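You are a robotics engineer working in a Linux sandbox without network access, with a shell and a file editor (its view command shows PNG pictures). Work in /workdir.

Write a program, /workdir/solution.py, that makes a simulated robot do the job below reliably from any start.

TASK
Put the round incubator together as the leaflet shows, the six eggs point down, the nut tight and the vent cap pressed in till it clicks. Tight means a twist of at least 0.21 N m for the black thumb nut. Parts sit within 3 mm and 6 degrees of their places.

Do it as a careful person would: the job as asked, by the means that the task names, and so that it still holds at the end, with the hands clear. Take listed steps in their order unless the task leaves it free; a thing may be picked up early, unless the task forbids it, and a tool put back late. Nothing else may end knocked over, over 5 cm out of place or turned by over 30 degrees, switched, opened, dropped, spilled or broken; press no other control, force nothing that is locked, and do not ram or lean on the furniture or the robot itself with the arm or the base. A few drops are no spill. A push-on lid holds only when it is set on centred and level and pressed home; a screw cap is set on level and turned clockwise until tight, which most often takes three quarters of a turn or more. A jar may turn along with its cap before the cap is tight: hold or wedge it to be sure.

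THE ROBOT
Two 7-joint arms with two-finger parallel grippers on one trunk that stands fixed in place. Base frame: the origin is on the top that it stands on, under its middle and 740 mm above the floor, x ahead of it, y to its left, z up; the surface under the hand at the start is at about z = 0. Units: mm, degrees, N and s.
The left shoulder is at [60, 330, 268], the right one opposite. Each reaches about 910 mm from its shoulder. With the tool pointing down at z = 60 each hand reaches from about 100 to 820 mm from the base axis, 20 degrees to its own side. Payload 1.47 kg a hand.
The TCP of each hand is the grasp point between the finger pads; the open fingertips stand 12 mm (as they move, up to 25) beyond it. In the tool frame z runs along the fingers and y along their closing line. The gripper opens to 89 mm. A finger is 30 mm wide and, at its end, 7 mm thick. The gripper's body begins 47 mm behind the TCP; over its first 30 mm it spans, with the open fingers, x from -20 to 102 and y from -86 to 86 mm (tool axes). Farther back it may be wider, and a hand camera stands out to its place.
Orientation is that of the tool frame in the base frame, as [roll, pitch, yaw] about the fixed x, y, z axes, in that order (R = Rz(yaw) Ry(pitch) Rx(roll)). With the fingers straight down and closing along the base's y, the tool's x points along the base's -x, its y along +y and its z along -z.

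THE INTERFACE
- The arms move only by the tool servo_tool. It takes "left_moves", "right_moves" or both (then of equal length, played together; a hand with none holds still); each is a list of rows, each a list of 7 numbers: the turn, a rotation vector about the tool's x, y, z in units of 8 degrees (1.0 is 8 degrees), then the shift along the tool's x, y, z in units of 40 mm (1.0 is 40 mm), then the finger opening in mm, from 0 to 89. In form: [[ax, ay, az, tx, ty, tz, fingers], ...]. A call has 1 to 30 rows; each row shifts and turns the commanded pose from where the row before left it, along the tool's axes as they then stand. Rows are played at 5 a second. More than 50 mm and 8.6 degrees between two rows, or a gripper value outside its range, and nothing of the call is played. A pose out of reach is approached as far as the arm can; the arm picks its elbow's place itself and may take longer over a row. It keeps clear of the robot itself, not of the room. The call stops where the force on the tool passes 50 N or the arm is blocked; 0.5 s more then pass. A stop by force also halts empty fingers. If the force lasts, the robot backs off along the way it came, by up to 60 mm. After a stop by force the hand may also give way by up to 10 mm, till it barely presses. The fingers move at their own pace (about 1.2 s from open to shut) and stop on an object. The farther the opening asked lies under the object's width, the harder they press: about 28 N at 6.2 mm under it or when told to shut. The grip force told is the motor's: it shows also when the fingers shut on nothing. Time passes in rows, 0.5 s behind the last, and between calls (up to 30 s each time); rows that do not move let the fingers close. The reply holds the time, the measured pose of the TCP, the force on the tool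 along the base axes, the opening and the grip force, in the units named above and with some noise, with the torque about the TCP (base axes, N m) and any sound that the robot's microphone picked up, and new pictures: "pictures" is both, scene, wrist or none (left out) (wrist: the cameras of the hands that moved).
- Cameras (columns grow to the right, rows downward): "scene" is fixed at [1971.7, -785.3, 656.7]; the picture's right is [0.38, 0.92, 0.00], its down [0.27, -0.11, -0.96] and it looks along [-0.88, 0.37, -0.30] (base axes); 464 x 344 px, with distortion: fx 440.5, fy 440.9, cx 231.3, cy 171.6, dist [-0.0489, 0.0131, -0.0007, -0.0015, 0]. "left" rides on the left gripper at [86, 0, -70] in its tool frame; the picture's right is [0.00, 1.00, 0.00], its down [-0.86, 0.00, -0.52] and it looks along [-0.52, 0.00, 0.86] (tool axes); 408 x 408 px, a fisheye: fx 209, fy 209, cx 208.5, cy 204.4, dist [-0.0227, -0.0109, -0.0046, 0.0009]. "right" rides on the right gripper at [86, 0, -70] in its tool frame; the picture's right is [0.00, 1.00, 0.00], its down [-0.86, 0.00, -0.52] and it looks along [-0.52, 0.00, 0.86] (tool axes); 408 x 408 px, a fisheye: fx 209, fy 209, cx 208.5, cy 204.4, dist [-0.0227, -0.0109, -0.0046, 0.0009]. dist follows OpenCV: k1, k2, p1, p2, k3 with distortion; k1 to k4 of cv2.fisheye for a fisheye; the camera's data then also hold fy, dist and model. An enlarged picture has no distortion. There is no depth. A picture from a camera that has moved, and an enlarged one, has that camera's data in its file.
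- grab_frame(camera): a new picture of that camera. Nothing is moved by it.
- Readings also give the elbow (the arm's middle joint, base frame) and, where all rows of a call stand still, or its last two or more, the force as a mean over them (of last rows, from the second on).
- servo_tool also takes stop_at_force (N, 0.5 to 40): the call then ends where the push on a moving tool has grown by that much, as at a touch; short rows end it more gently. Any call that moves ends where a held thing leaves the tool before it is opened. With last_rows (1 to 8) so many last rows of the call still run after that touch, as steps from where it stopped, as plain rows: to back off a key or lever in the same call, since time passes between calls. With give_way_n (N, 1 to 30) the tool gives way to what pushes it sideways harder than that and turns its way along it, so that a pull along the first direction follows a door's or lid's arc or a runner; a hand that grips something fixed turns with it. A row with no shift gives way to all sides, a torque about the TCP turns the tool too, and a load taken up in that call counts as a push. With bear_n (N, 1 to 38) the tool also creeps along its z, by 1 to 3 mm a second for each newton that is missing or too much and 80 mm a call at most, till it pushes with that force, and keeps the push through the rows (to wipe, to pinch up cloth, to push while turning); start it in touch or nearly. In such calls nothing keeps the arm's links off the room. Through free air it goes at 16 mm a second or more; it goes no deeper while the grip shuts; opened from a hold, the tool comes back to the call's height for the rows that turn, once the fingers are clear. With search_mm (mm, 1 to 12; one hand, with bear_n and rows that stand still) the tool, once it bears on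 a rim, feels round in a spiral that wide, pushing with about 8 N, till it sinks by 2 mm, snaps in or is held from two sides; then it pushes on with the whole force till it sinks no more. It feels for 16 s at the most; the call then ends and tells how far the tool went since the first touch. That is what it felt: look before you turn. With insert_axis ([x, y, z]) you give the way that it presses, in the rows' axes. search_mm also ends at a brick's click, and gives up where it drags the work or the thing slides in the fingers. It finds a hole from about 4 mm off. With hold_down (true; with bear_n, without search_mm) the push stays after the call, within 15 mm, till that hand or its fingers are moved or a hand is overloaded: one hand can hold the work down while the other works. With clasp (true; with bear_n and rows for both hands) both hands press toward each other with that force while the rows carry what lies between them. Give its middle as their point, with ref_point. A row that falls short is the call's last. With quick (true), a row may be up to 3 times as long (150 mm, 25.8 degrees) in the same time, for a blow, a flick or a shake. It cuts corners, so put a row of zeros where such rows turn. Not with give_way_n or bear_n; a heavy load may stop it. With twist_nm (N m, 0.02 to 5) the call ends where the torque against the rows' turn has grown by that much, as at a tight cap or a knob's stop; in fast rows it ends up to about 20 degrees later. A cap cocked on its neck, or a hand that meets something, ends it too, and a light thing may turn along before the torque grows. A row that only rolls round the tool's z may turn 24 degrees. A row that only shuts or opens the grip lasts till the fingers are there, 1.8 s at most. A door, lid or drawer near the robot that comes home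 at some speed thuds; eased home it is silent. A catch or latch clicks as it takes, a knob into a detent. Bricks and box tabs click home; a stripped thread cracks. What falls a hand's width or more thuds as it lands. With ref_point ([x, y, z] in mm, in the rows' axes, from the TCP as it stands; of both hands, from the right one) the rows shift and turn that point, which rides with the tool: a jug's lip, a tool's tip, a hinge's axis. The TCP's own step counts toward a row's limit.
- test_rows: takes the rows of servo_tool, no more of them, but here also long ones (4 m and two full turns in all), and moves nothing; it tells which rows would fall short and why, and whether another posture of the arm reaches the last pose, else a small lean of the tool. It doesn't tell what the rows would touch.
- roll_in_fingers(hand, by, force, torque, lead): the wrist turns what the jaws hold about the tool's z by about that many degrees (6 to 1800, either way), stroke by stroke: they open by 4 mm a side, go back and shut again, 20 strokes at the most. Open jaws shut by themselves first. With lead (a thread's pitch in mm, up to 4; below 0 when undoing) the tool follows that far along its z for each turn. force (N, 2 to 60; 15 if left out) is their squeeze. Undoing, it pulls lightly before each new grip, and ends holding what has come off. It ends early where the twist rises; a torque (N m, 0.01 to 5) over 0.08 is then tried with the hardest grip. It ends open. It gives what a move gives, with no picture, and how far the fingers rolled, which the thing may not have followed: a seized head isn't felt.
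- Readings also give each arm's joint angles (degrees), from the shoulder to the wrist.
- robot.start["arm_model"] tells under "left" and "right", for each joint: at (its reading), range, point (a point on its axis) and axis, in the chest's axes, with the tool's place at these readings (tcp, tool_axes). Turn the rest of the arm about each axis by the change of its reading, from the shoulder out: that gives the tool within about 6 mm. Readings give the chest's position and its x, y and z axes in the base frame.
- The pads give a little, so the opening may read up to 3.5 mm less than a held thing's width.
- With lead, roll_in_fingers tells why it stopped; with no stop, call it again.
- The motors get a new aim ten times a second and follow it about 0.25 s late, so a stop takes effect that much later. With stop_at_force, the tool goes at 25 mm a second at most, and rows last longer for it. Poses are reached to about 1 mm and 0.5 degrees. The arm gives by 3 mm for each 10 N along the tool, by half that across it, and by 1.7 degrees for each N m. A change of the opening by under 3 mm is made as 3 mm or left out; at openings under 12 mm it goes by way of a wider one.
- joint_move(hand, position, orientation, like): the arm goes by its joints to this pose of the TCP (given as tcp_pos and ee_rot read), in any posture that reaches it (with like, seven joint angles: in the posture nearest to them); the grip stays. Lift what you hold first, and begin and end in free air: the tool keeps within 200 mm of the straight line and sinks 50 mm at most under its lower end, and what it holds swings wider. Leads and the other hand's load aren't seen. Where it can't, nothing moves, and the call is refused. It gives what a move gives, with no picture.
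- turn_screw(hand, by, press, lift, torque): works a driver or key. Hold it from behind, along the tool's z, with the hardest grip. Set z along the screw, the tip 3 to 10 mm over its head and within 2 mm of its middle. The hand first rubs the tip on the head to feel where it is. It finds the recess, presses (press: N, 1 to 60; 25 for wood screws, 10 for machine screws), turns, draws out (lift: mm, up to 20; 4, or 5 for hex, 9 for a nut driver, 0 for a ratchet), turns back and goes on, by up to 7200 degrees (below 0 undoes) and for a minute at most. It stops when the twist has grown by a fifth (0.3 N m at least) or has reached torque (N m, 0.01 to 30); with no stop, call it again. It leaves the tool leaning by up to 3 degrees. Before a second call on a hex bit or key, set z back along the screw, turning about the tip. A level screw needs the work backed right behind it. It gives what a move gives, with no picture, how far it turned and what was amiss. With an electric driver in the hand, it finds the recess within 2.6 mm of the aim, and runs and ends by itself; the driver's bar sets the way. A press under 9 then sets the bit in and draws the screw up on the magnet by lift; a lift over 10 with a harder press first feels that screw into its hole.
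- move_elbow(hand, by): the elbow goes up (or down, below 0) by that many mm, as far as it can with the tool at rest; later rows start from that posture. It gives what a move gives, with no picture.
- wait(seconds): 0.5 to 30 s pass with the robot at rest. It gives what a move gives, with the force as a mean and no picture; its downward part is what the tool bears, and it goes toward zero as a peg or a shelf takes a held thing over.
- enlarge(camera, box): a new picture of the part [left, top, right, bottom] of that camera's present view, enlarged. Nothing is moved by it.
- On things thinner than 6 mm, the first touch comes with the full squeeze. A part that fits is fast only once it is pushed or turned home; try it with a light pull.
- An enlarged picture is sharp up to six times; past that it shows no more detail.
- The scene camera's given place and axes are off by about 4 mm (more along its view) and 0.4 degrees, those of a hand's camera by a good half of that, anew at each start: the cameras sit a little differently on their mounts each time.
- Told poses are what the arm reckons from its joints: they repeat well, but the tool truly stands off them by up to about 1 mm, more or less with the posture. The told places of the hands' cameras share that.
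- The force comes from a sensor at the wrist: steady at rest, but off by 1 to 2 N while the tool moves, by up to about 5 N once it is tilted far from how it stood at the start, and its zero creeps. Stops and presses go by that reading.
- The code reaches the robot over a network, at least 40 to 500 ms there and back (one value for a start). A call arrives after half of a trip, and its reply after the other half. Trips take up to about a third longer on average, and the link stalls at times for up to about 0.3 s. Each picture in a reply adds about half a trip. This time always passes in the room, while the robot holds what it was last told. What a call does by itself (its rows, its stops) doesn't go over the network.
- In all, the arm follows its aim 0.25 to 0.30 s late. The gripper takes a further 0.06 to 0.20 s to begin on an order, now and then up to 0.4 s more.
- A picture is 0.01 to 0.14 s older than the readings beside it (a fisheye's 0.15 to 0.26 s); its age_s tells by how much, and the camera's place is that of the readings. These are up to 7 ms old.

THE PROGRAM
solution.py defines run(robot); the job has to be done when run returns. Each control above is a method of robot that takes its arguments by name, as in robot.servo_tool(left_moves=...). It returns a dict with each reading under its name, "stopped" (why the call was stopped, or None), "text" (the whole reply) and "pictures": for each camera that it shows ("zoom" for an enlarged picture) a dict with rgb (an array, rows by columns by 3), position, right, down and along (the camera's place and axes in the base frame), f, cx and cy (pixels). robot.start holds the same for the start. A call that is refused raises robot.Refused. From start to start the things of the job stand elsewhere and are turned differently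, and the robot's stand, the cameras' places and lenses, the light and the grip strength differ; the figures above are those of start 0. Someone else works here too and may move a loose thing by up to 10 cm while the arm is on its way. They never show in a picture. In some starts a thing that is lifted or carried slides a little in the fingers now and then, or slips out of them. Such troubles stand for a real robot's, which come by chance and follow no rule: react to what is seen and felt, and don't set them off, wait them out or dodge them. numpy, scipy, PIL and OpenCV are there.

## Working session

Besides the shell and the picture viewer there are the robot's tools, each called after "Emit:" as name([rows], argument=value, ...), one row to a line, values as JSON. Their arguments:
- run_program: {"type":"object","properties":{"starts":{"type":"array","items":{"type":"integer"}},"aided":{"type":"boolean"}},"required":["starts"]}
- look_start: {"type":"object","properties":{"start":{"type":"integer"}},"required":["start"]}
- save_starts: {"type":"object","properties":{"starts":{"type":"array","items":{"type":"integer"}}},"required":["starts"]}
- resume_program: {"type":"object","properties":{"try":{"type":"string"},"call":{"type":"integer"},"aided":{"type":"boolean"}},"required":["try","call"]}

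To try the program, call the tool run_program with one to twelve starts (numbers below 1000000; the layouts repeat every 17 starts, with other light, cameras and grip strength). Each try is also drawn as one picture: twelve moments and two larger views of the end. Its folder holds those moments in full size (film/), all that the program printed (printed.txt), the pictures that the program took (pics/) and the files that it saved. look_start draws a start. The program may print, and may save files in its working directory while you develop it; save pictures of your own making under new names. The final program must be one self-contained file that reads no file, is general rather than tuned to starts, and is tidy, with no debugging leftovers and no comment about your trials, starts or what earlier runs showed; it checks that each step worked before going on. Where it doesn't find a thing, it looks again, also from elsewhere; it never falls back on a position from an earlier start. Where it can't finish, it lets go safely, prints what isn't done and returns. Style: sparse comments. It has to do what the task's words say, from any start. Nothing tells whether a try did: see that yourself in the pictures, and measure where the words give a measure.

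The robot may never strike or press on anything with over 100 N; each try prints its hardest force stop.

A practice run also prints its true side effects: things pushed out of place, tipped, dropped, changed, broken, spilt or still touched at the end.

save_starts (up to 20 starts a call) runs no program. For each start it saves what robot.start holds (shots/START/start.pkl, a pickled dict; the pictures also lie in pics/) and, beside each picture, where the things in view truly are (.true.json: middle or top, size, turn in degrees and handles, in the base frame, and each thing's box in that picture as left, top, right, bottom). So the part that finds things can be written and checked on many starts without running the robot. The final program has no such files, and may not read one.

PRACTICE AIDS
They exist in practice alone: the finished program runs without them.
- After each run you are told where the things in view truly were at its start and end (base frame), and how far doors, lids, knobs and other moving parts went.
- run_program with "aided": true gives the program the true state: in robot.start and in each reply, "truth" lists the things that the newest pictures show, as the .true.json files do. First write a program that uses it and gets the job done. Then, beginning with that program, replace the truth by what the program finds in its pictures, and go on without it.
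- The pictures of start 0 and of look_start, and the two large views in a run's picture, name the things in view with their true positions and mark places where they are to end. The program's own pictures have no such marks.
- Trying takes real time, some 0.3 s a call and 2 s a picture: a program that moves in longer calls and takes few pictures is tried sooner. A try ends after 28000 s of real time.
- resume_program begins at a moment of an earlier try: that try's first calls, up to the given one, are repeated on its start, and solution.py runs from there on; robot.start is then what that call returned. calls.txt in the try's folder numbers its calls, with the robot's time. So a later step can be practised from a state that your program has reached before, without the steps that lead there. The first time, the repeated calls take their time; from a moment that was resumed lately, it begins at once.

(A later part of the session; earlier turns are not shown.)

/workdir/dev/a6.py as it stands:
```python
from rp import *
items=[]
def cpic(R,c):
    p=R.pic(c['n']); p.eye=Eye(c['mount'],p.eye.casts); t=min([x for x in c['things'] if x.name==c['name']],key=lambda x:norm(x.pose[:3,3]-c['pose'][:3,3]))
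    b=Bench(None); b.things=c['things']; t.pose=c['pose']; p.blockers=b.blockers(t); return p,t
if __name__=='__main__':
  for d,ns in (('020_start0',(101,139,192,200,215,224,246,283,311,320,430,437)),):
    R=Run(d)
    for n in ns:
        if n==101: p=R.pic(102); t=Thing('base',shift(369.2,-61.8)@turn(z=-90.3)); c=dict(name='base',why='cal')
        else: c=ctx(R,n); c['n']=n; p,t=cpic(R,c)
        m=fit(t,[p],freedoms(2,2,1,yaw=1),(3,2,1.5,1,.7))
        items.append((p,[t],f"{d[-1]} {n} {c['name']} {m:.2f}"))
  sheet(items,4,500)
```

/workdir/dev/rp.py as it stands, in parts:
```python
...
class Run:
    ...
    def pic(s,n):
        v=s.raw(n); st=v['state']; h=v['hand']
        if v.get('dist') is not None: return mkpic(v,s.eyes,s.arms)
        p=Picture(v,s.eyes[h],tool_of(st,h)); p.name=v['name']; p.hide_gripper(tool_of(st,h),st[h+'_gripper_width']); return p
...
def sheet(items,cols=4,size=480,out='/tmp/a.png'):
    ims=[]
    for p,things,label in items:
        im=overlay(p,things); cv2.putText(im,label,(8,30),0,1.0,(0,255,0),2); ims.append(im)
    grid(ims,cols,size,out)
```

```bash
cd /workdir/runs; grep -h 'take True' 023_start{0,5,7}/log.txt | awk '{printf "%s:%s/%s ", $2,$5,$6}'; echo; grep -B6 -A3 'left the tool' 023_start0/log.txt | grep -v '!!' | cut -c1-175; grep -B9 -A3 'crash' 023_start7/log.txt | cut -c1-175; sed -n 285,290p 023_start5/calls.txt | cut -c1-700
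```

```text
#76:41.6/16.1 #98:41.9/16.2 #123:40.3/16.4 #144:29.7/27.2 #165:30.7/26.9 #202:40.3/15.4 #227:40.3/18.1 #252:40.3/17.8 #275:40.3/17.8 #300:40.3/18.2 #325:40.3/17.9 #350:40.3/18.3 #375:40.3/17.8 #400:40.3/15.1 #423:40.3/18.5 #475:41.2/17.6 #500:40.3/18.0 #525:40.3/18.5 #550:40.3/16.2 #575:40.3/17.4 #600:40.3/18.1 #625:40.3/15.4 #650:40.3/15.7 #675:40.3/18.0 #700:40.3/18.6 #725:40.3/17.5 #750:40.3/18.2 #775:40.3/18.2 #800:40.3/15.5 #824:40.3/18.5 #849:40.3/18.3 #874:40.3/18.2 #899:40.3/15.6 #924:40.3/18.3 #949:40.3/18.2 #974:40.3/16.3 #999:40.3/18.1 #1054:40.3/18.2 #1079:40.3/17.3 #1104:40.3/15.7 #1129:40.3/15.6 #78:42.0/20.1 #99:41.5/20.0 #120:41.5/20.5 #141:29.5/20.8 #155:29.5/20.7 #169:29.5/20.5 #195:29.5/20.5 #225:30.0/19.8 #250:30.7/20.2 #287:41.5/4.8 #300:40.8/4.2 #314:41.5/5.1 #345:41.5/4.5 #379:41.5/4.6 #78:41.6/19.9 #99:42.1/20.2 #120:41.1/20.1 #141:29.6/20.6 #162:30.7/20.0 #187:30.7/20.7 #245:41.6/4.8 #267:41.6/4.2 #339:41.6/4.6 #455:41.6/4.5 #485:41.6/4.5 #516:41.6/4.6 
 742.8 #413   lower [ 0.35 -0.02 -1.12] [-0.1 -0.2  0.8]
 745.6 #416   measure egg [0.93 0.93] [239.6 -99.8  -0.5] tilt 1.4 yaw 30.0 moved [-0.74  0.17 -0.49]
 745.6 #416 PLAN egg right [ 240.3 -100.     0. ] tilt 0.0 yaw 30.0 lean 0 heading 45 -> [363.1 -45.4  45.6] tilt 0.0 yaw 30.3 final
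 747.7 #419   examine egg 0.91 [239.8 -99.2  -0.9] tilt 0.0 yaw 30.0 moved [-0.53  0.85 -0.93]
 752.4 #422   measure egg [0.94 0.94] [239.8 -99.7  -1. ] tilt 0.0 yaw 30.0 moved [-0.04 -0.5  -0.11]
 754.2 #423   take True 40.3 18.5
 756.5 #424     servo_tool {} stopped: stopped in row 9 (right hand): the held thing left the tool heard: None
 756.5 #424       truth hatching egg [344.0, -99.0, 77.0] tilt 95 yaw 60.0
 757.9 #425       truth hatching egg [343.0, -84.0, 74.0] tilt 79 yaw -121.0
 760.1 #428   examine egg 0.37 [ 338.7 -103.7    0. ] tilt 0.0 yaw 0.0 moved [ 1.59 -2.02  0.03]
 807.7 #467 stock [('base', [421.0, -45.0], 0), ('carousel', [421.0, -45.0], 0), ('pot', [376.0, -19.0], 0), ('pot', [421.0, -97.0], 0), ('pot', [466.0, -19.0], 0), ('nut', [4
--
1467.1 #989   lower [-0.03 -0.24 -1.26] [0.4 0.1 1. ]
1469.7 #992   measure egg [0.93 0.93] [ 299.1 -198.7   -0.4] tilt 1.5 yaw 30.0 moved [-0.92  1.54 -0.42]
1469.7 #992 PLAN egg right [ 300.  -200.2    0. ] tilt 0.0 yaw 30.0 lean 0 heading 30 -> [392.4 -95.5  45.6] tilt 0.0 yaw 30.3 final
1471.7 #995   examine egg 0.94 [ 299.7 -198.8   -0.6] tilt 0.0 yaw 30.0 moved [-0.23  1.44 -0.62]
1476.4 #998   measure egg [0.95 0.95] [ 299.4 -199.    -1.1] tilt 0.0 yaw 30.0 moved [-0.36 -0.18 -0.49]
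1478.3 #999   take True 40.3 18.1
1480.4 #1000     servo_tool {} stopped: stopped in row 8 (right hand): the held thing left the tool heard: crash
1480.4 #1000       truth hatching egg [2103.0, -7903.0, -60713.0] tilt 9 yaw -136.0
1484.1 #1004   examine egg 0.33 [ 353.7 -139.7   -0.1] tilt 0.0 yaw 0.0 moved [ 2.12 -6.88 -0.11]
1484.1 #1005   examine egg 0.4 [335.3 -94.3  -0. ] tilt 0.0 yaw 0.0 moved [ 1.86 -1.57  0.  ]
1484.1 #1006   examine egg 0.24 [ 387.4 -177.9   18.2] tilt 84.0 yaw 52.5 moved [14.71  0.2  18.2 ]
 953.4 #486       truth hatching egg [353.0, 95.0, 74.0] tilt 18 yaw -99.0
 953.4 #486       truth hatching egg [351.0, 103.0, 120.0] tilt 63 yaw -43.0
 953.4 #487   hold [0.49 0.45] [-1.04 -0.78 -0.77  0.    0.01  0.  ] width 40.3
 953.4 #488   measure carousel [0.71 0.71] [380.   45.3  39.4] tilt 0.0 yaw -0.6 moved [-0.16  0.16  0.07]
 955.7 #489       truth hatching egg [349.0, 102.0, 120.0] tilt 66 yaw -40.0
 957.1 #490     servo_tool {'stop_at_force': 3} stopped: stopped in row 3 (left hand): touch heard: None
 957.1 #490       truth hatching egg [348.0, 104.0, 122.0] tilt 66 yaw -41.0
 957.1 #490   lower [-0.17  0.98 39.33] [-1.5  0.8 -0.5]
 957.1 #490 !! mount the egg slipped out
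 958.4 #491     servo_tool {} stopped: None heard: crash
 958.4 #491       truth hatching egg [-1284.0, 9885.0, -60727.0] tilt 62 yaw -25.0
 960.8 #494   examine egg 0.29 [340.  170.   -0.1] tilt 0.0 yaw 0.0 moved [-6.06  0.89 -0.08]
 960.8 #496   examine egg 0.4 [333.8 194.   18.2] tilt 84.0 yaw 15.1 moved [-11.45  26.3   18.34]
285 627.0 s servo_tool
286 627.4 s enlarge
287 633.6 s servo_tool
288 635.6 s servo_tool
289 637.2 s servo_tool
290 639.7 s servo_tool
```

```bash
cd /workdir/runs; grep -A60 'tighten True' 023_start7/log.txt | grep -v 'examine\|measure' | cut -c1-160 | head -50; grep 'FAILED' 023_start{0,5,7}/log.txt | cut -c1-100 | head -12
```

```text
 511.8 #218   tighten True
 511.8 #218 PLAN egg left [340.5 221.9  -1.1] tilt 0.0 yaw 0.0 lean 0 heading -15 -> [351.2  94.   43.7] tilt 0.0 yaw -14.8 final
 522.9 #225       truth hatching egg [339.0, 222.0, 28.0] tilt 2 yaw -148.0
 524.1 #226 !! take the fingers did not close on the egg
 524.1 #226 PLAN egg left [339.  221.7  -3.2] tilt 0.0 yaw 0.0 lean 0 heading -60 -> [351.2  94.   43.7] tilt 0.0 yaw 15.2 final
 535.3 #234 !! take the fingers did not close on the egg
 535.3 #234 PLAN egg right [338.8 221.7  -3.1] tilt 0.0 yaw 0.0 lean 0 heading 60 -> [351.5  -6.4  43.7] tilt 0.0 yaw 0.2 final
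 558.3 #245   take True 41.6 4.8
 561.8 #246       truth hatching egg [351.0, -7.0, 127.0] tilt 1 yaw -148.0
 561.8 #247   hold [0.91] [ 0.   -1.16  0.26  0.   -0.05 -0.  ] width 41.6
 564.1 #249       truth hatching egg [351.0, -4.0, 127.0] tilt 1 yaw -149.0
 566.8 #250       truth hatching egg [351.0, -4.0, 89.0] tilt 1 yaw -149.0
 573.0 #254     servo_tool {'stop_at_force': 3} stopped: stopped in row 8 (right hand): touch heard: None
 573.0 #254       truth hatching egg [350.0, -5.0, 74.0] tilt 1 yaw -149.0
 573.0 #254   lower [-0.5  -1.01  0.04] [-1.2 -1.1  0.9]
 575.7 #257 PLAN egg left [500.  211.4  -0.9] tilt 0.0 yaw 0.0 lean 0 heading -15 -> [350.5  96.1  43.5] tilt 0.0 yaw -15.6 final
 593.8 #267   take True 41.6 4.2
 596.7 #268       truth hatching egg [349.0, 97.0, 115.0] tilt 1 yaw -96.0
 596.7 #269   hold [0.89] [-0.04  0.78 -0.14  0.    0.06 -0.  ] width 41.6
 599.0 #271       truth hatching egg [352.0, 96.0, 114.0] tilt 1 yaw -96.0
 601.2 #272       truth hatching egg [351.0, 96.0, 90.0] tilt 1 yaw -96.0
 607.3 #276     servo_tool {'stop_at_force': 3} stopped: stopped in row 8 (left hand): touch heard: None
 607.3 #276       truth hatching egg [351.0, 96.0, 74.0] tilt 0 yaw -98.0
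 607.3 #276   lower [-0.24 -0.2  -0.76] [-0.4  0.5 -0.5]
 607.3 #276 !! mount the egg slipped out
 659.6 #319 stock [('base', [380.0, 44.0], 0), ('carousel', [380.0, 44.0], 0), ('pot', [425.0, 18.0], 0), ('pot', [380.0, 96.0], 0), ('pot', [335.0, 19.0], 0), 
 659.6 #319   find_again egg [351.1  94.7  42.5] tilt 0.2 yaw -15.7
 659.6 #319 PLAN egg right [ 442.  -122.2   -0.7] tilt 0.0 yaw 0.0 lean 0 heading 30 -> [437.8  43.8  43.3] tilt 0.0 yaw 14.4 final
 682.2 #327       truth hatching egg [442.0, -122.0, 28.0] tilt 2 yaw 70.0
 683.7 #328 !! take the fingers did not close on the egg
 683.7 #328 PLAN egg left [ 441.  -122.5   -2.4] tilt 0.0 yaw 0.0 lean 0 heading -45 -> [351.3  94.9  43.3] tilt 0.0 yaw -0.6 final
 707.3 #339   take True 41.6 4.6
 710.8 #340       truth hatching egg [351.0, 96.0, 128.0] tilt 1 yaw 69.0
 710.8 #341   hold [0.93] [-0.04  0.76  0.06 -0.    0.04 -0.  ] width 41.6
 714.5 #344     servo_tool {'stop_at_force': 3} stopped: stopped in row 3 (left hand): touch heard: None
 714.5 #344       truth hatching egg [352.0, 96.0, 133.0] tilt 0 yaw 67.0
 714.5 #344   lower [ 0.06  0.66 51.51] [-0.4  0.1 -0.9]
 714.5 #344 !! mount the egg slipped out
 764.9 #388 stock [('base', [380.0, 44.0], 0), ('carousel', [380.0, 44.0], 0), ('pot', [425.0, 18.0], 0), ('pot', [381.0, 96.0], 0), ('pot', [335.0, 19.0], 0), 
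 764.9 #388   find_again egg [351.6  95.7  94.7] tilt 0.1 yaw -0.7
 764.9 #388 PLAN egg left [ 63.1 183.8  -0.6] tilt 0.0 yaw 0.0 lean 24 heading -75 -> [351.5  95.   43.2] tilt 0.0 yaw -0.6 final
023_start0/log.txt: 480.4 #205   measure FAILED carousel [0.21 0.36]
023_start0/log.txt: 513.3 #230   measure FAILED carousel [0.26 0.29]
023_start0/log.txt: 544.5 #255   measure FAILED carousel [0.24 0.27]
023_start0/log.txt: 573.9 #278   measure FAILED carousel [0.25 0.28]
023_start0/log.txt: 604.9 #303   measure FAILED carousel [0.24 0.29]
023_start0/log.txt: 635.6 #328   measure FAILED carousel [0.24 0.29]
023_start0/log.txt: 666.7 #353   measure FAILED carousel [0.25 0.3 ]
023_start0/log.txt: 697.7 #378   measure FAILED carousel [0.25 0.25]
023_start0/log.txt: 728.7 #403   measure FAILED carousel [0.24 0.27]
023_start0/log.txt: 826.4 #478   measure FAILED carousel [0.23 0.32]
023_start0/log.txt: 857.4 #503   measure FAILED carousel [0.22 0.31]
023_start0/log.txt: 888.1 #528   measure FAILED carousel [0.22 0.3 ]
```

```bash
cd /workdir/runs; grep -h calibrate 023_start{0,5,7}/log.txt | cut -c1-120; grep -h 'measure' 023_start7/log.txt | head -24 | cut -c1-130; cd ../dev; python - <<'EOF'
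from a6 import *
items=[]
for d,ns in (('023_start5',(172,173,174)),('023_start0',(205,206,207,427,428)),('023_start7',(487,488,341,342))):
    R=Run(d)
    for n in ns:
        if n in R.nums: items.append((R.pic(n),[],f'{d[-1]} {n}'))
sheet(items,4,480)
EOF
```

```text
  78.1 #54 calibrate right 0.7 [-0.41  1.32  0.23  0.03 -0.08 -0.05] [420.9 -45.2  -0. ] tilt 0.0 yaw -90.1
 100.0 #69 calibrate left 0.72 [-0.88  0.04  1.13 -0.08 -0.1  -0.05] [419.5 -43.9   0.1] tilt 0.0 yaw -90.0
  81.3 #54 calibrate right 0.78 [ 0.78  1.75  2.39 -0.09 -0.   -0.06] [480.7  45.7  -0.4] tilt 0.0 yaw 90.0
 105.1 #69 calibrate left 0.77 [-1.18 -2.21  0.19  0.18 -0.09  0.12] [478.8  45.7  -0.5] tilt 0.0 yaw 89.7
  77.1 #54 calibrate right 0.66 [ 2.86  2.09  0.4  -0.43 -0.1  -0.09] [379.2  45.2  -1.8] tilt 0.0 yaw 90.0
 100.0 #69 calibrate left 0.7 [ 2.63 -2.09 -3.73 -0.28  0.01  0.06] [380.2  44.   -2. ] tilt 0.0 yaw 90.0
 120.9 #77   measure pot [0.94 0.94] [414.8 210.9  -2.4] tilt 0.0 yaw 0.0 moved [-0.03  0.36 -0.66]
 126.8 #81   measure base [0.71 0.71] [379.7  44.3  -2.1] tilt 0.0 yaw 90.1 moved [-0.42  0.31 -0.09]
 141.4 #90   measure pot [0.98 0.98] [425.6  17.3  11.5] tilt 0.3 yaw 0.1 moved [ 0.18 -0.07  0.14]
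 154.2 #98   measure pot [0.96 0.96] [760.8  35.6  -2.5] tilt 0.0 yaw 0.0 moved [ 0.02  0.12 -0.83]
 161.5 #102   measure base [0.89 0.89] [380.2  43.4  -2. ] tilt 0.0 yaw 90.0 moved [ 0.5  -0.94  0.06]
 174.6 #111   measure pot [0.95 0.95] [380.3  95.4  11.6] tilt 0.6 yaw -45.0 moved [ 0.15 -0.55  0.15]
 187.8 #119   measure pot [0.95 0.95] [553.4 297.8  -2.7] tilt 0.0 yaw 0.0 moved [ 0.14  0.11 -0.58]
 195.0 #123   measure base [0.88 0.88] [380.1  43.9  -2.3] tilt 0.0 yaw 90.0 moved [-0.17  0.5  -0.23]
 210.5 #132   measure pot [0.96 0.96] [335.2  17.5  11.7] tilt 0.3 yaw 15.0 moved [-0.04 -0.46  0.46]
 224.1 #140   measure carousel [0.92 0.92] [613.8  28.6  -2.6] tilt 0.0 yaw -4.9 moved [ 0.31 -0.16  0.32]
 230.3 #144   measure base [0.62 0.62] [380.4  44.1  -2.3] tilt 0.0 yaw 90.2 moved [ 0.34  0.19 -0.06]
 245.2 #153   measure carousel [0.93 0.93] [380.6  43.8  39.3] tilt 0.1 yaw 0.2 moved [-0.07  0.12 -0.37]
 259.2 #161   measure nut [0.83 0.83] [741.9 204.2  -2.4] tilt 0.0 yaw 0.0 moved [-0.39  0.25 -1.43]
 266.5 #165   measure FAILED stud [0.   0.31]
 286.8 #180   measure nut [0.74 0.72] [561.3  98.3  -1.3] tilt 1.3 yaw -15.0 moved [ 1.26 -1.84 -1.35]
 294.3 #186   measure nut [0.85 0.85] [560.5  99.1  -2.4] tilt 0.0 yaw -15.0 moved [-0.69  0.18 -1.31]
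 299.9 #190   measure stud [0.74 0.45] [380.3  43.9  -2.3] tilt 0.0 yaw 90.2 moved [-0.11 -0.2   0.01]
 313.4 #199   measure nut [0.88 0.88] [379.4  44.3  79.4] tilt 0.5 yaw -14.8 moved [-0.48  0.56 -0.33]
 315.7 #202   measure nut [0.91 0.91] [380.2  44.3  79.4] tilt 0.0 yaw -14.8 moved [ 0.31  0.51 -0.28]
 520.9 #224   measure egg [0.94 0.94] [339.  221.7  -3.2] tilt 0.0 yaw 0.0 moved [-0.46  0.28 -1.83]
 532.0 #232   measure egg [0.94 0.94] [338.8 221.7  -3.1] tilt 0.0 yaw 0.0 moved [-0.45  0.55 -1.29]
 551.9 #244   measure egg [0.96 0.96] [338.1 222.2  -2.6] tilt 0.0 yaw 0.0 moved [-0.23 -0.26 -0.81]
 561.8 #248   measure carousel [0.89 0.89] [379.   45.6  39.5] tilt 0.0 yaw -0.6 moved [-1.3   1.71 -0.16]
 575.7 #257   measure egg [0.93 0.93] [349.3  -5.6  43.7] tilt 1.6 yaw -0.6 moved [ 0.26 -0.23  0.19]
```

View /tmp/a.png

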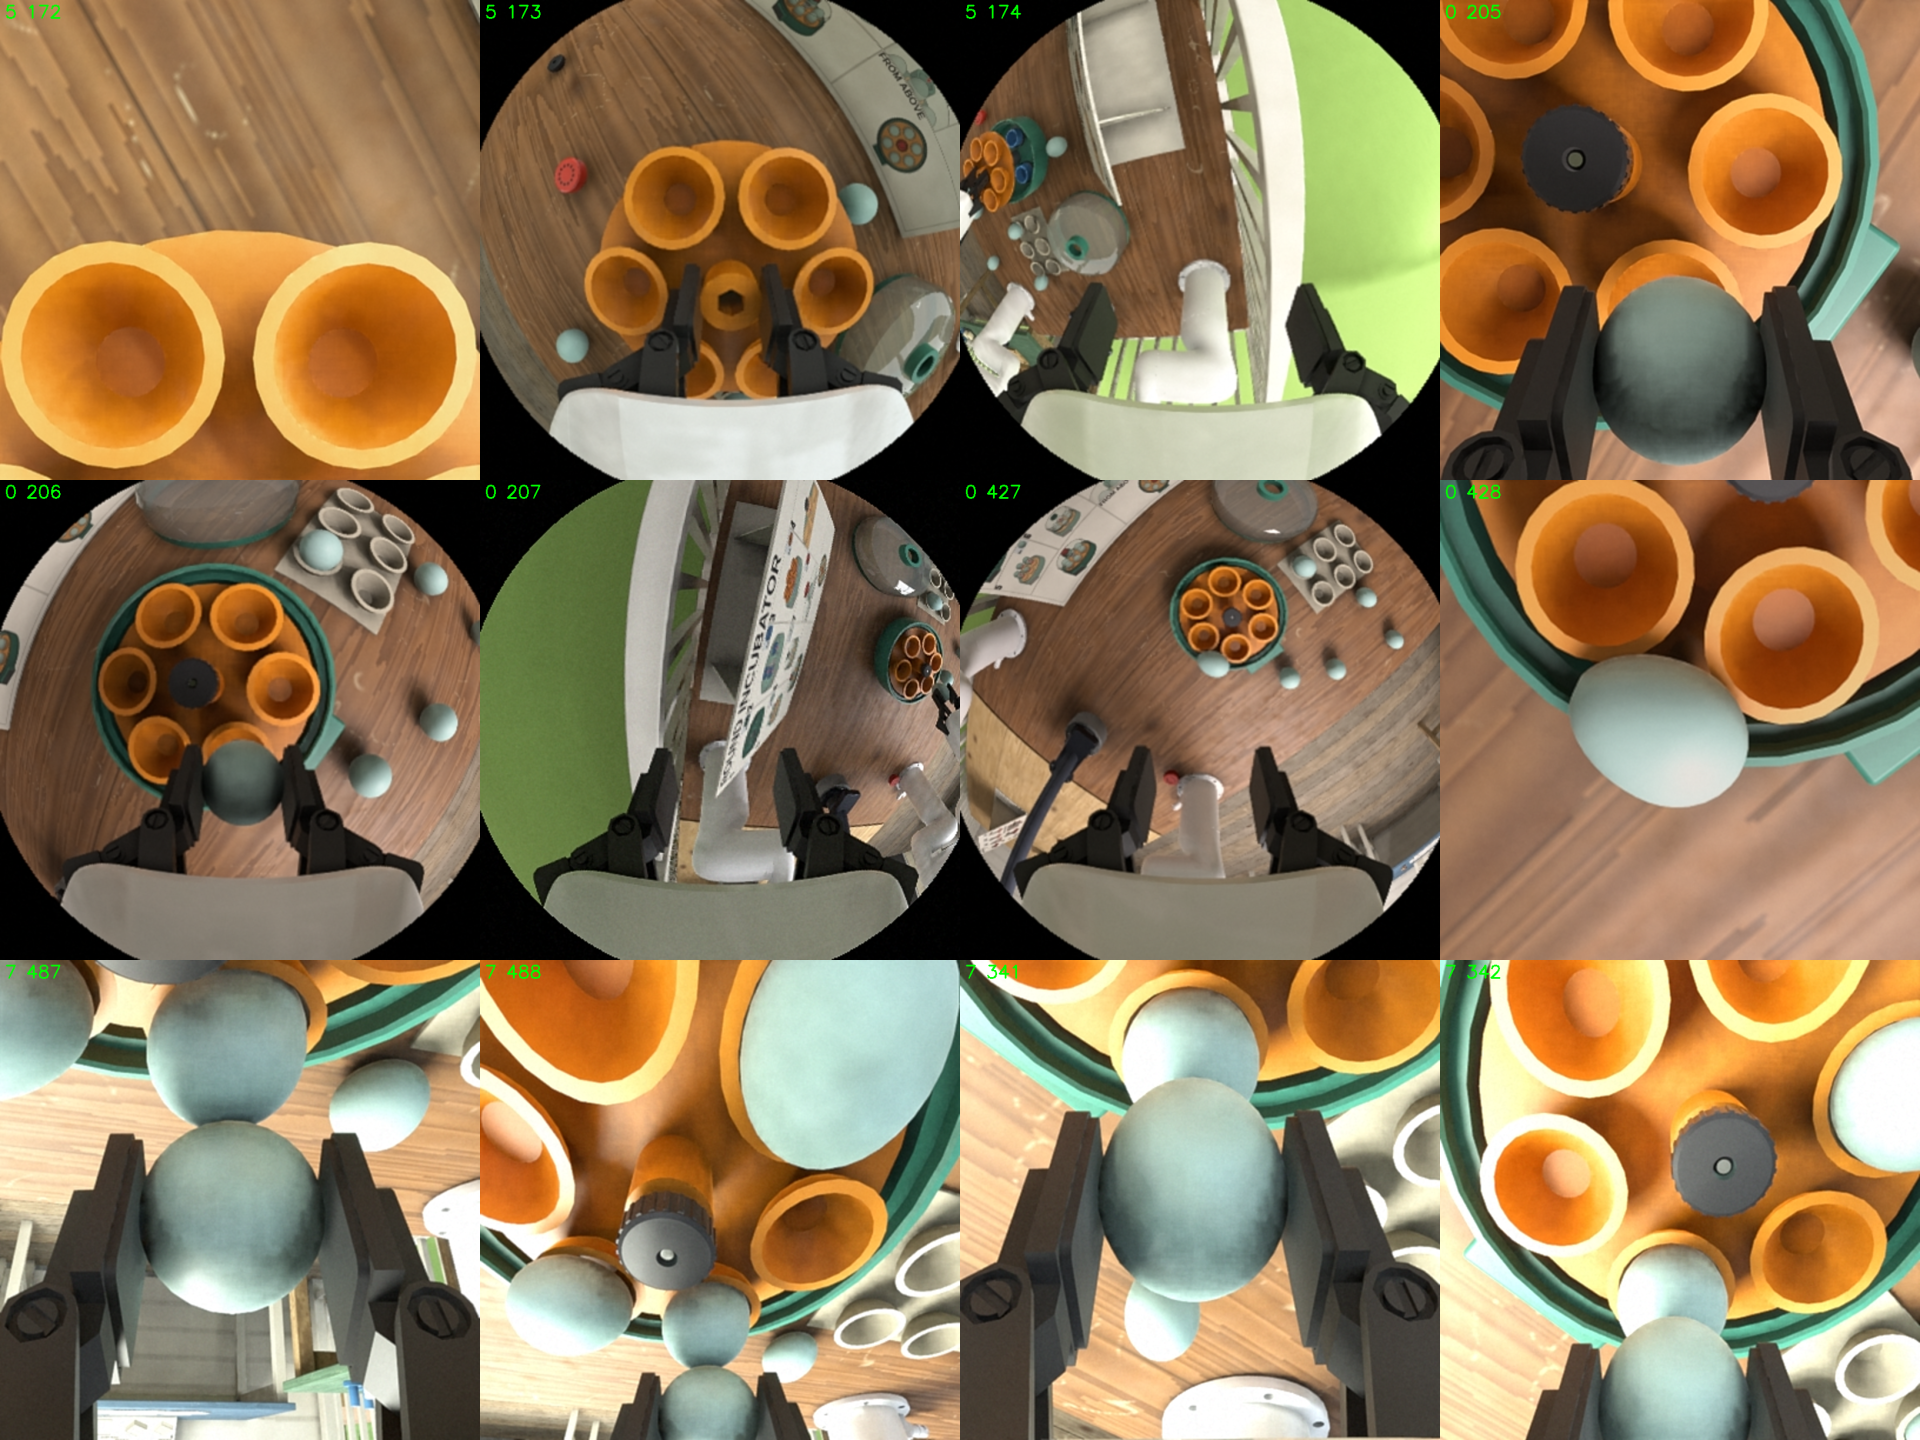

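```bash
cd /workdir && wc -l src/*.py && cat src/10_geometry.py src/20_shapes.py src/30_world.py
```

```text
  106 src/10_geometry.py
  199 src/20_shapes.py
   77 src/30_world.py
  164 src/40_pictures.py
  132 src/45_fitting.py
  184 src/50_finding.py
  112 src/60_rig.py
  182 src/70_planning.py
  139 src/80_bench.py
  403 src/90_job.py
 1698 total
"""Puts the round incubator together: pots, carousel, thumb nut, eggs, dome and vent cap.

Poses are 4 x 4 matrices in the base frame; lengths are in mm and angles in degrees.
"""
from contextlib import suppress
from copy import copy
from dataclasses import dataclass, field
from itertools import product

import cv2
import numpy as np
from scipy.spatial.transform import Rotation

HANDS = ("left", "right")


class Trouble(Exception):
    """A step did not work out."""


# ---------------------------------------------------------------- geometry

def pose(rotation=np.eye(3), position=(0, 0, 0)):
    matrix = np.eye(4)
    matrix[:3, :3], matrix[:3, 3] = rotation, position
    return matrix


def shift(x=0.0, y=0.0, z=0.0):
    return pose(position=(x, y, z))


def turn(x=0.0, y=0.0, z=0.0):
    return pose(cv2.Rodrigues(np.radians([x, y, z]))[0])


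def inverse(matrix):
    return pose(matrix[:3, :3].T, -matrix[:3, :3].T @ matrix[:3, 3])


def apply(matrix, points):
    return np.asarray(points, float) @ np.swapaxes(matrix[..., :3, :3], -1, -2) + (
        matrix[:3, 3] if matrix.ndim == 2 else matrix[:, None, :3, 3])


def rotation_vector(matrix):
    return Rotation.from_matrix(matrix[:3, :3]).as_rotvec(degrees=True)


def nudged(matrix, change):
    """The pose shifted by change[:3] and turned about its own origin by change[3:], along the base axes."""
    return pose(turn(*change[3:6])[:3, :3] @ matrix[:3, :3], matrix[:3, 3] + change[:3])


def between(start, end, share):
    change = np.r_[end[:3, 3] - start[:3, 3], rotation_vector(end @ inverse(start))]
    return nudged(start, share * change)


def spaced(waypoints, stride, twirl=8.0):
    """The poses after the first along straight lines through the waypoints, at most so many mm and degrees apart."""
    path = []
    for start, end in zip(waypoints, waypoints[1:]):
        count = int(max(norm(end[:3, 3] - start[:3, 3]) / stride, norm(rotation_vector(inverse(start) @ end)) / twirl)) + 1
        path += [between(start, end, (i + 1) / count) for i in range(count)]
    return path


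def heading_of(tool):
    return bearing(-tool[:3, 1]) - 90


def pointing_down(heading, lean=0.0):
    """Tool orientation with the camera's side towards heading, leaning so that this side rises."""
    return turn(z=heading) @ turn(x=180) @ turn(y=lean)


def polar(radius, angle, z=0.0):
    radius, angle, z = np.broadcast_arrays(radius, np.radians(angle), z)
    return np.stack([radius * np.cos(angle), radius * np.sin(angle), z], -1).astype(float)


def bearing(vector):
    return np.degrees(np.arctan2(vector[1], vector[0]))


def wrapped(angle, period=360):
    return (angle + period / 2) % period - period / 2


def tilt_of(matrix):
    return np.degrees(np.arccos(np.clip(matrix[2, 2], -1, 1)))


def norm(vector):
    return np.linalg.norm(vector, axis=-1)


def differ(a, b, distance, angle):
    return norm(a[:3, 3] - b[:3, 3]) > distance or norm(rotation_vector(inverse(a) @ b)) > angle


def gap(a, b):
    """Horizontal distance between two poses."""
    return norm(a[:2, 3] - b[:2, 3])


# ---------------------------------------------------------------- the parts

@dataclass
class Kind:
    colour: str
    outline: list                   # (radius, height) of the coloured body of revolution
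    rims: list                      # (radius, height, x, y) of sharp circles that are seen from above
    solids: list                    # (x, y, inner radius, outer radius, bottom, top, rounding)
    width: float = 0                # where it is gripped
    opening: float = 0
    squeeze: float = 5
    tips: tuple = (0, 0)            # height of the fingertips on it in an upright and in a leaning grasp
    lead: float = 8                 # how far over its seat it meets its guide
    turns: int = 0                  # how many of its turns look alike; 0 for all

    @property
    def middle(self):
        heights = [z for _, z in self.outline] or [0]
        return np.array([0, 0, (min(heights) + max(heights)) / 2])

    @property
    def radius(self):
        return max((r for r, _ in self.outline), default=0)

    @property
    def release(self):
        return (self.width + self.opening) / 2


RINGS = [polar(52, a)[:2] for a in (0, 120, 240)]
CUPS = [polar(58, a)[:2] for a in range(0, 360, 60)]
WELLS = list(product((-66, 0, 66), (-33, 33)))
EGG = [(20.94 * np.sin(t) * (1 + 0.13 * np.cos(t)), max(0, 26.3 + 28.7 * np.cos(t))) for t in np.linspace(0.05, 2.83, 19)]

KINDS = {
    "base": Kind("teal", [(100.3, 0), (100.3, 56)],
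                 [(95.85, 54.4, 0, 0), (18.8, 41.2, 0, 0)] + [(26.15, 21.5, *c) for c in RINGS],
                 [(0, 0, 0, 100, 0, 14, 0), (0, 0, 89, 100, 0, 48, 0), (0, 0, 95, 100, 0, 56, 0),
                  (0, 0, 0, 19, 0, 42, 0), (0, 0, 0, 7, 0, 70, 0)]
                 + [(*c, 22, 26, 0, 21.5, 0) for c in RINGS] + [(102, y, 0, 16, 0, 46, 0) for y in (-24, 0, 24)],
                 turns=3),
    "pot": Kind("blue", [(19.4, 0), (21.08, 1.2), (21.08, 25)], [(21.08, 25, 0, 0), (18, 25, 0, 0)],
                [(0, 0, 0, 21, 0, 25, 0)], width=42, opening=60, tips=(11, 4)),
    "carousel": Kind("orange", [(85.1, 0), (85.1, 4)],
                     [(15.2, 34, 0, 0)] + [(r, 26, *c) for c in CUPS for r in (21.1, 25.8)],
                     [(0, 0, 0, 85, 0, 4, 0), (0, 0, 0, 15, 0, 34, 0)]
                     + [(*c, 20, 25.7, 20, 26, 0) for c in CUPS] + [(*c, 0, 20, 0, 20, 0) for c in CUPS],
                     width=30, opening=37.5, squeeze=7, tips=(18, 18), lead=28, turns=6),
    "nut": Kind("black", [(10.7, 0), (15.3, 7.55), (15.3, 16.5), (13.6, 18)], [(3.3, 18, 0, 0)],
                [(0, 0, 0, 15.6, 0, 18, 0)], width=30.4, opening=48, squeeze=6, tips=(5, 3), lead=10),
    "egg": Kind("egg", EGG, [], [(0, 0, 0, 21, 9, 55, 21), (0, 0, 0, 14, 0, 28, 14)],
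                width=41.5, opening=60, squeeze=2.5, tips=(24, 17.2), lead=12),
    "dome": Kind("teal", [(24.1, 75), (24.1, 95)], [(24.1, 95, 0, 0), (17.05, 95, 0, 0), (15.55, 93.5, 0, 0)],
                 [(0, 0, 0, 94.5, 0, 48, 0), (0, 0, 0, 94.5, 5, 75, 35), (0, 0, 15.4, 24, 72, 95, 0)],
                 width=48, opening=66, squeeze=8, tips=(77.5, 77)),
    "cap": Kind("red", [(15, 0), (20.05, 10), (20.05, 24), (18, 26)], [(20.05, 24, 0, 0)],
                [(0, 0, 0, 15, 0, 10, 0), (0, 0, 0, 20, 10, 26, 0)], width=40, opening=58, tips=(12.5, 6)),
    "stud": Kind("pale", [(3, 84), (3, 91), (2.1, 92)], [(2.1, 92, 0, 0)], [(0, 0, 0, 3, 70, 92, 0)]),
    "holder": Kind("pale", [], [(r, 26, *c) for c in WELLS for r in (21.1, 25.8)],
                   [(*c, 19, 26, 0, 26, 0) for c in WELLS]),
}
SEATS = {
    "pot": [shift(*c, 13.5) for c in RINGS],
    "carousel": [shift(z=42) @ turn(z=30)],
    "nut": [shift(z=82)],
    "egg": [shift(*polar(58, angle, 46)) for angle in range(30, 360, 60)],
    "dome": [shift(z=48)],
    "cap": [shift(z=135)],
}
GUIDES = {"pot": "base", "carousel": "base", "nut": "stud", "egg": "carousel", "dome": "carousel", "cap": "dome"}
COUNTS = {"base": 1, "carousel": 1, "dome": 1, "pot": 3, "cap": 1, "nut": 1, "egg": 6}

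# The leaflet's stand, seen from the side as (y, z): the front edge, the board's top and the foot's rear edge.
STAND = np.array([(-96.5, 1.5), (53, 265), (96.5, 1.5)])
STAND_HALF_WIDTH = 210


@dataclass(eq=False)
class Thing:
    name: str
    pose: np.ndarray
    seat: np.ndarray = None                         # its pose in the base's frame, once it is mounted
    refused: list = field(default_factory=list)     # tool poses that did not work where it lies now

    @property
    def kind(self):
        return KINDS[self.name]

    @property
    def middle(self):
        return apply(self.pose, self.kind.middle)


# ---------------------------------------------------------------- the robot

def fingertip(opening):
    """How far the fingertips stand beyond the TCP."""
    return np.sqrt(55 ** 2 - (35.5 - (89 - opening) / 2) ** 2) - 30


def gripper_balls(opening):
    """Balls (x, y, z, radius) that fill the gripper, in the tool frame."""
    tip, half = fingertip(opening), opening / 2
    side = [(x, half + 3.5, tip - z, 3.5) for x in (-12, -4, 4, 12) for z in (3.5, 11, 20, 33)]
    side += [(x, half + 8, tip - z, 5) for x in (-4, 4) for z in (16, 27)]
    side += [(0, half + 13, tip - 44, 14), (0, half + 26, tip - 61, 15), (0, half / 2 + 32, tip / 2 - 76, 16),
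             (0, 24, -66, 21), (0, 20, -92, 28), (0, 12, -120, 35)]
    middle = [(0, 0, -66, 21), (-24, 0, -105, 24), (0, 0, -150, 44), (84, 0, -71, 22), (58, 0, -100, 12)]
    return np.array(side + [(x, -y, z, r) for x, y, z, r in side] + middle, float)


def carried_balls(thing, grasp):
    """Balls that fill a thing, in the frame of the tool that holds it at grasp."""
    balls = []
    for x, y, _, outer, bottom, top, rounding in thing.kind.solids:
        radius = max(rounding, min(outer, top - bottom, 12) / 2)
        ring = polar(outer - radius, np.arange(0, 360, max(12, 500 / outer) if outer > radius else 360))
        balls += [(*(p + (x, y, bottom + radius)), radius) for p in ring]
    balls = np.array(balls)
    return np.c_[apply(inverse(grasp), balls[:, :3]), balls[:, 3]]


MAST = np.array([(0, 0, 0, 48, 0, 46, 0)] + [(x, 0, 0, 32, 40, 112, 0) for x in (15, -30, -75)]
                + [(x, y, 0, 20, 85, 120, 0) for x in (30, 58) for y in (-14, 14)]
                + [(-15 - 0.27 * (z - 100), 0, 0, 24, z - 24, z + 24, 24) for z in range(125, 800, 35)], float)


class Arm:
    """Kinematics of one arm."""

    def __init__(self, model, start):
        chest = pose(np.array(start["chest axes"]).T, start["chest position"])
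        self.rest = np.array(model["at"], float)
        self.limits = np.array(model["range"], float)
        self.points = apply(chest, model["point"])
        self.axes = np.array(model["axis"]) @ chest[:3, :3].T
        self.axes /= norm(self.axes)[:, None]
        self.tool = chest @ pose(Rotation.from_matrix(np.array(model["tool_axes"]).T).as_matrix(), model["tcp"])
        self.shoulder = self.points[0]
        self.column = np.array([(*self.shoulder[:2], 0, 64, 0, 14, 0), (*self.shoulder[:2], 0, 50, 0, 200, 0),
                                (*self.shoulder[:2], 0, 75, 190, 340, 50)])

    def forward(self, joints):
        """The joints' points and axes, and the tool's pose."""
        rotation, offset = np.eye(3), np.zeros(3)
        points, axes = np.empty((7, 3)), np.empty((7, 3))
        for i, angle in enumerate(np.radians(joints - self.rest)):
            points[i], axes[i] = rotation @ self.points[i] + offset, rotation @ self.axes[i]
            rotation = rotation @ cv2.Rodrigues(self.axes[i] * angle)[0]
            offset = points[i] - rotation @ self.points[i]
        return points, axes, pose(rotation, offset) @ self.tool

    def solve(self, target, joints, free=1.0, steps=12):
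        """The nearest joint angles that reach the pose, or None."""
        for _ in range(steps):
            points, axes, tool = self.forward(joints)
            twist = cv2.Rodrigues(target[:3, :3] @ tool[:3, :3].T)[0].ravel()
            error = np.r_[target[:3, 3] - tool[:3, 3], 300 * twist]
            if norm(error) < 0.5:
                inside = (joints > self.limits[:, 0] + 8) & (joints < self.limits[:, 1] - 8)
                return joints if inside.all() and joints[3] > 12 else None
            jacobian = np.vstack([np.cross(axes, tool[:3, 3] - points).T, 300 * axes.T]) * free
            change = np.degrees(jacobian.T @ np.linalg.solve(jacobian @ jacobian.T + 25 * np.eye(6), error))
            joints = joints + change * min(1, 20 / np.abs(change).max())
        return None

    def posture(self, target, swivel=0.0):
        """Joint angles for the pose with the elbow up, swung aside by swivel."""
        wrist = apply(target, (0, 0, -247)) - self.shoulder
        if norm(wrist) > 730:
            return None
        heading, sense = bearing(wrist), np.sign(self.axes[0, 2])
        roll = wrapped(heading - heading_of(target))
        guess = np.array([heading * sense - swivel, 20, swivel, 90, 0, 65, roll * sense])
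        return self.solve(target, guess, np.array([1, 1, 0, 1, 1, 1, 1]), 30)

    def follow(self, joints, path):
        """The joint angles along a finely spaced path, or None."""
        passed = []
        for target in path:
            joints = self.solve(target, joints)
            if joints is None:
                return None
            passed.append(joints)
        return passed

    def link_balls(self, joints):
        """Balls that fill the links, from the wrist back to the shoulder."""
        points, axes, _ = self.forward(joints)
        shoulder, elbow, wrist, flange = points[[0, 3, 4, 6]]
        up = axes[4] * np.sign(axes[4] @ (elbow - wrist))
        back = axes[6] * np.sign(axes[6] @ (wrist - flange))
        balls = [(*(flange + back * d), 46) for d in (35, 85)] + [(*wrist, 60)]
        balls += [(*(wrist + up * d), 50) for d in (60, 120, 180, 240)] + [(*elbow, 90)]
        balls += [(*(points[2] + (shoulder - points[2]) * s), 65) for s in (0.1, 0.35, 0.6, 0.85)]
        balls += [(*(shoulder + (points[2] - shoulder) * s + axes[1] * aside), 62) for s, aside in ((0.35, 60), (0, 75))]
        return np.array(balls)


# ---------------------------------------------------------------- the room

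def solid_distances(solids, points):
    """Distance of each point from each upright ring with rounded edges."""
    x, y, inner, outer, bottom, top, rounding = solids.T.astype(np.float32)
    points = points.astype(np.float32)[..., None]
    radial = np.hypot(points[..., 0, :] - x, points[..., 1, :] - y)
    across = np.maximum(radial - outer + rounding, np.where(inner > 0, inner - radial, -np.inf))
    along = np.maximum(points[..., 2, :] - top, bottom - points[..., 2, :]) + rounding
    return np.hypot(np.maximum(across, 0), np.maximum(along, 0)) + np.minimum(np.maximum(across, along), 0) - rounding


def stand_distances(stand, points):
    """Distance of each point from the leaflet's board, its foot and the struts between them."""
    local = apply(inverse(stand), points)
    front, top, rear = STAND
    corners = [(front, top), (front, rear), (front + 0.65 * (top - front), rear)]
    distances = []
    for (a, b), half_width in zip(corners, (STAND_HALF_WIDTH, STAND_HALF_WIDTH, 130)):
        share = np.clip((local[..., 1:] - a) @ (b - a) / norm(b - a) ** 2, 0, 1)
        across = norm(local[..., 1:] - a - share[..., None] * (b - a))
        distances.append(np.hypot(across, np.maximum(np.abs(local[..., 0]) - half_width, 0)))
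    return np.min(distances, 0) - 2


def solids_of(thing):
    solids = np.array(thing.kind.solids, float)
    centres = apply(thing.pose, np.c_[solids[:, :2], solids[:, 4:6].mean(1)])
    half = (solids[:, 5] - solids[:, 4]) / 2
    if tilt_of(thing.pose) > 20:
        half = solids[:, 3] = np.maximum(half, solids[:, 3])
    return np.c_[centres[:, :2], solids[:, 2:4], centres[:, 2] - half, centres[:, 2] + half, solids[:, 6]]


def balls_as_solids(balls):
    x, y, z, radius = balls.T
    return np.c_[x, y, 0 * x, radius, z - radius, z + radius, radius]


def placed(balls, tool):
    """Balls in the tool frame, carried to one pose or to several."""
    centres = apply(np.asarray(tool), balls[:, :3])
    return np.concatenate([centres, np.broadcast_to(balls[:, 3:], centres.shape[:-1] + (1,))], -1)


class Obstacles:
    """What one hand has to keep clear of."""

    def __init__(self, things, stand, fixed, own):
        self.things = np.vstack([solids_of(t) for t in things] + [np.empty((0, 7))])
        self.stand, self.fixed, self.own = stand, fixed, own

    def room(self, balls, own=True, table=True):
        """The free space around each ball."""
        points = balls[..., :3]
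        low, high = points.reshape(-1, 3).min(0) - 140, points.reshape(-1, 3).max(0) + 140
        solids = np.vstack([self.things, self.fixed] + [self.own] * own)
        near = (np.abs(solids[:, :2] - (low + high)[:2] / 2) < (high - low)[:2] / 2 + solids[:, 3:4]).all(1)
        solids = solids[near & (solids[:, 5] > low[2])]
        room = np.minimum(points[..., 0] + 190, 200)
        if table:
            room = np.minimum(room, points[..., 2])
        if len(solids):
            room = np.minimum(room, solid_distances(solids, points).min(-1))
        if self.stand is not None:
            room = np.minimum(room, stand_distances(self.stand, points) - 4)
        return room - balls[..., 3]

    def tool_room(self, balls, tools):
        """The free space around the balls of a tool at each of its poses."""
        return self.room(placed(balls, tools)).min(-1)

    def arm_room(self, arm, postures):
        balls = np.array([arm.link_balls(joints) for joints in postures])
        return min(self.room(balls, own=False).min(), self.room(balls[:, :3]).min())
```

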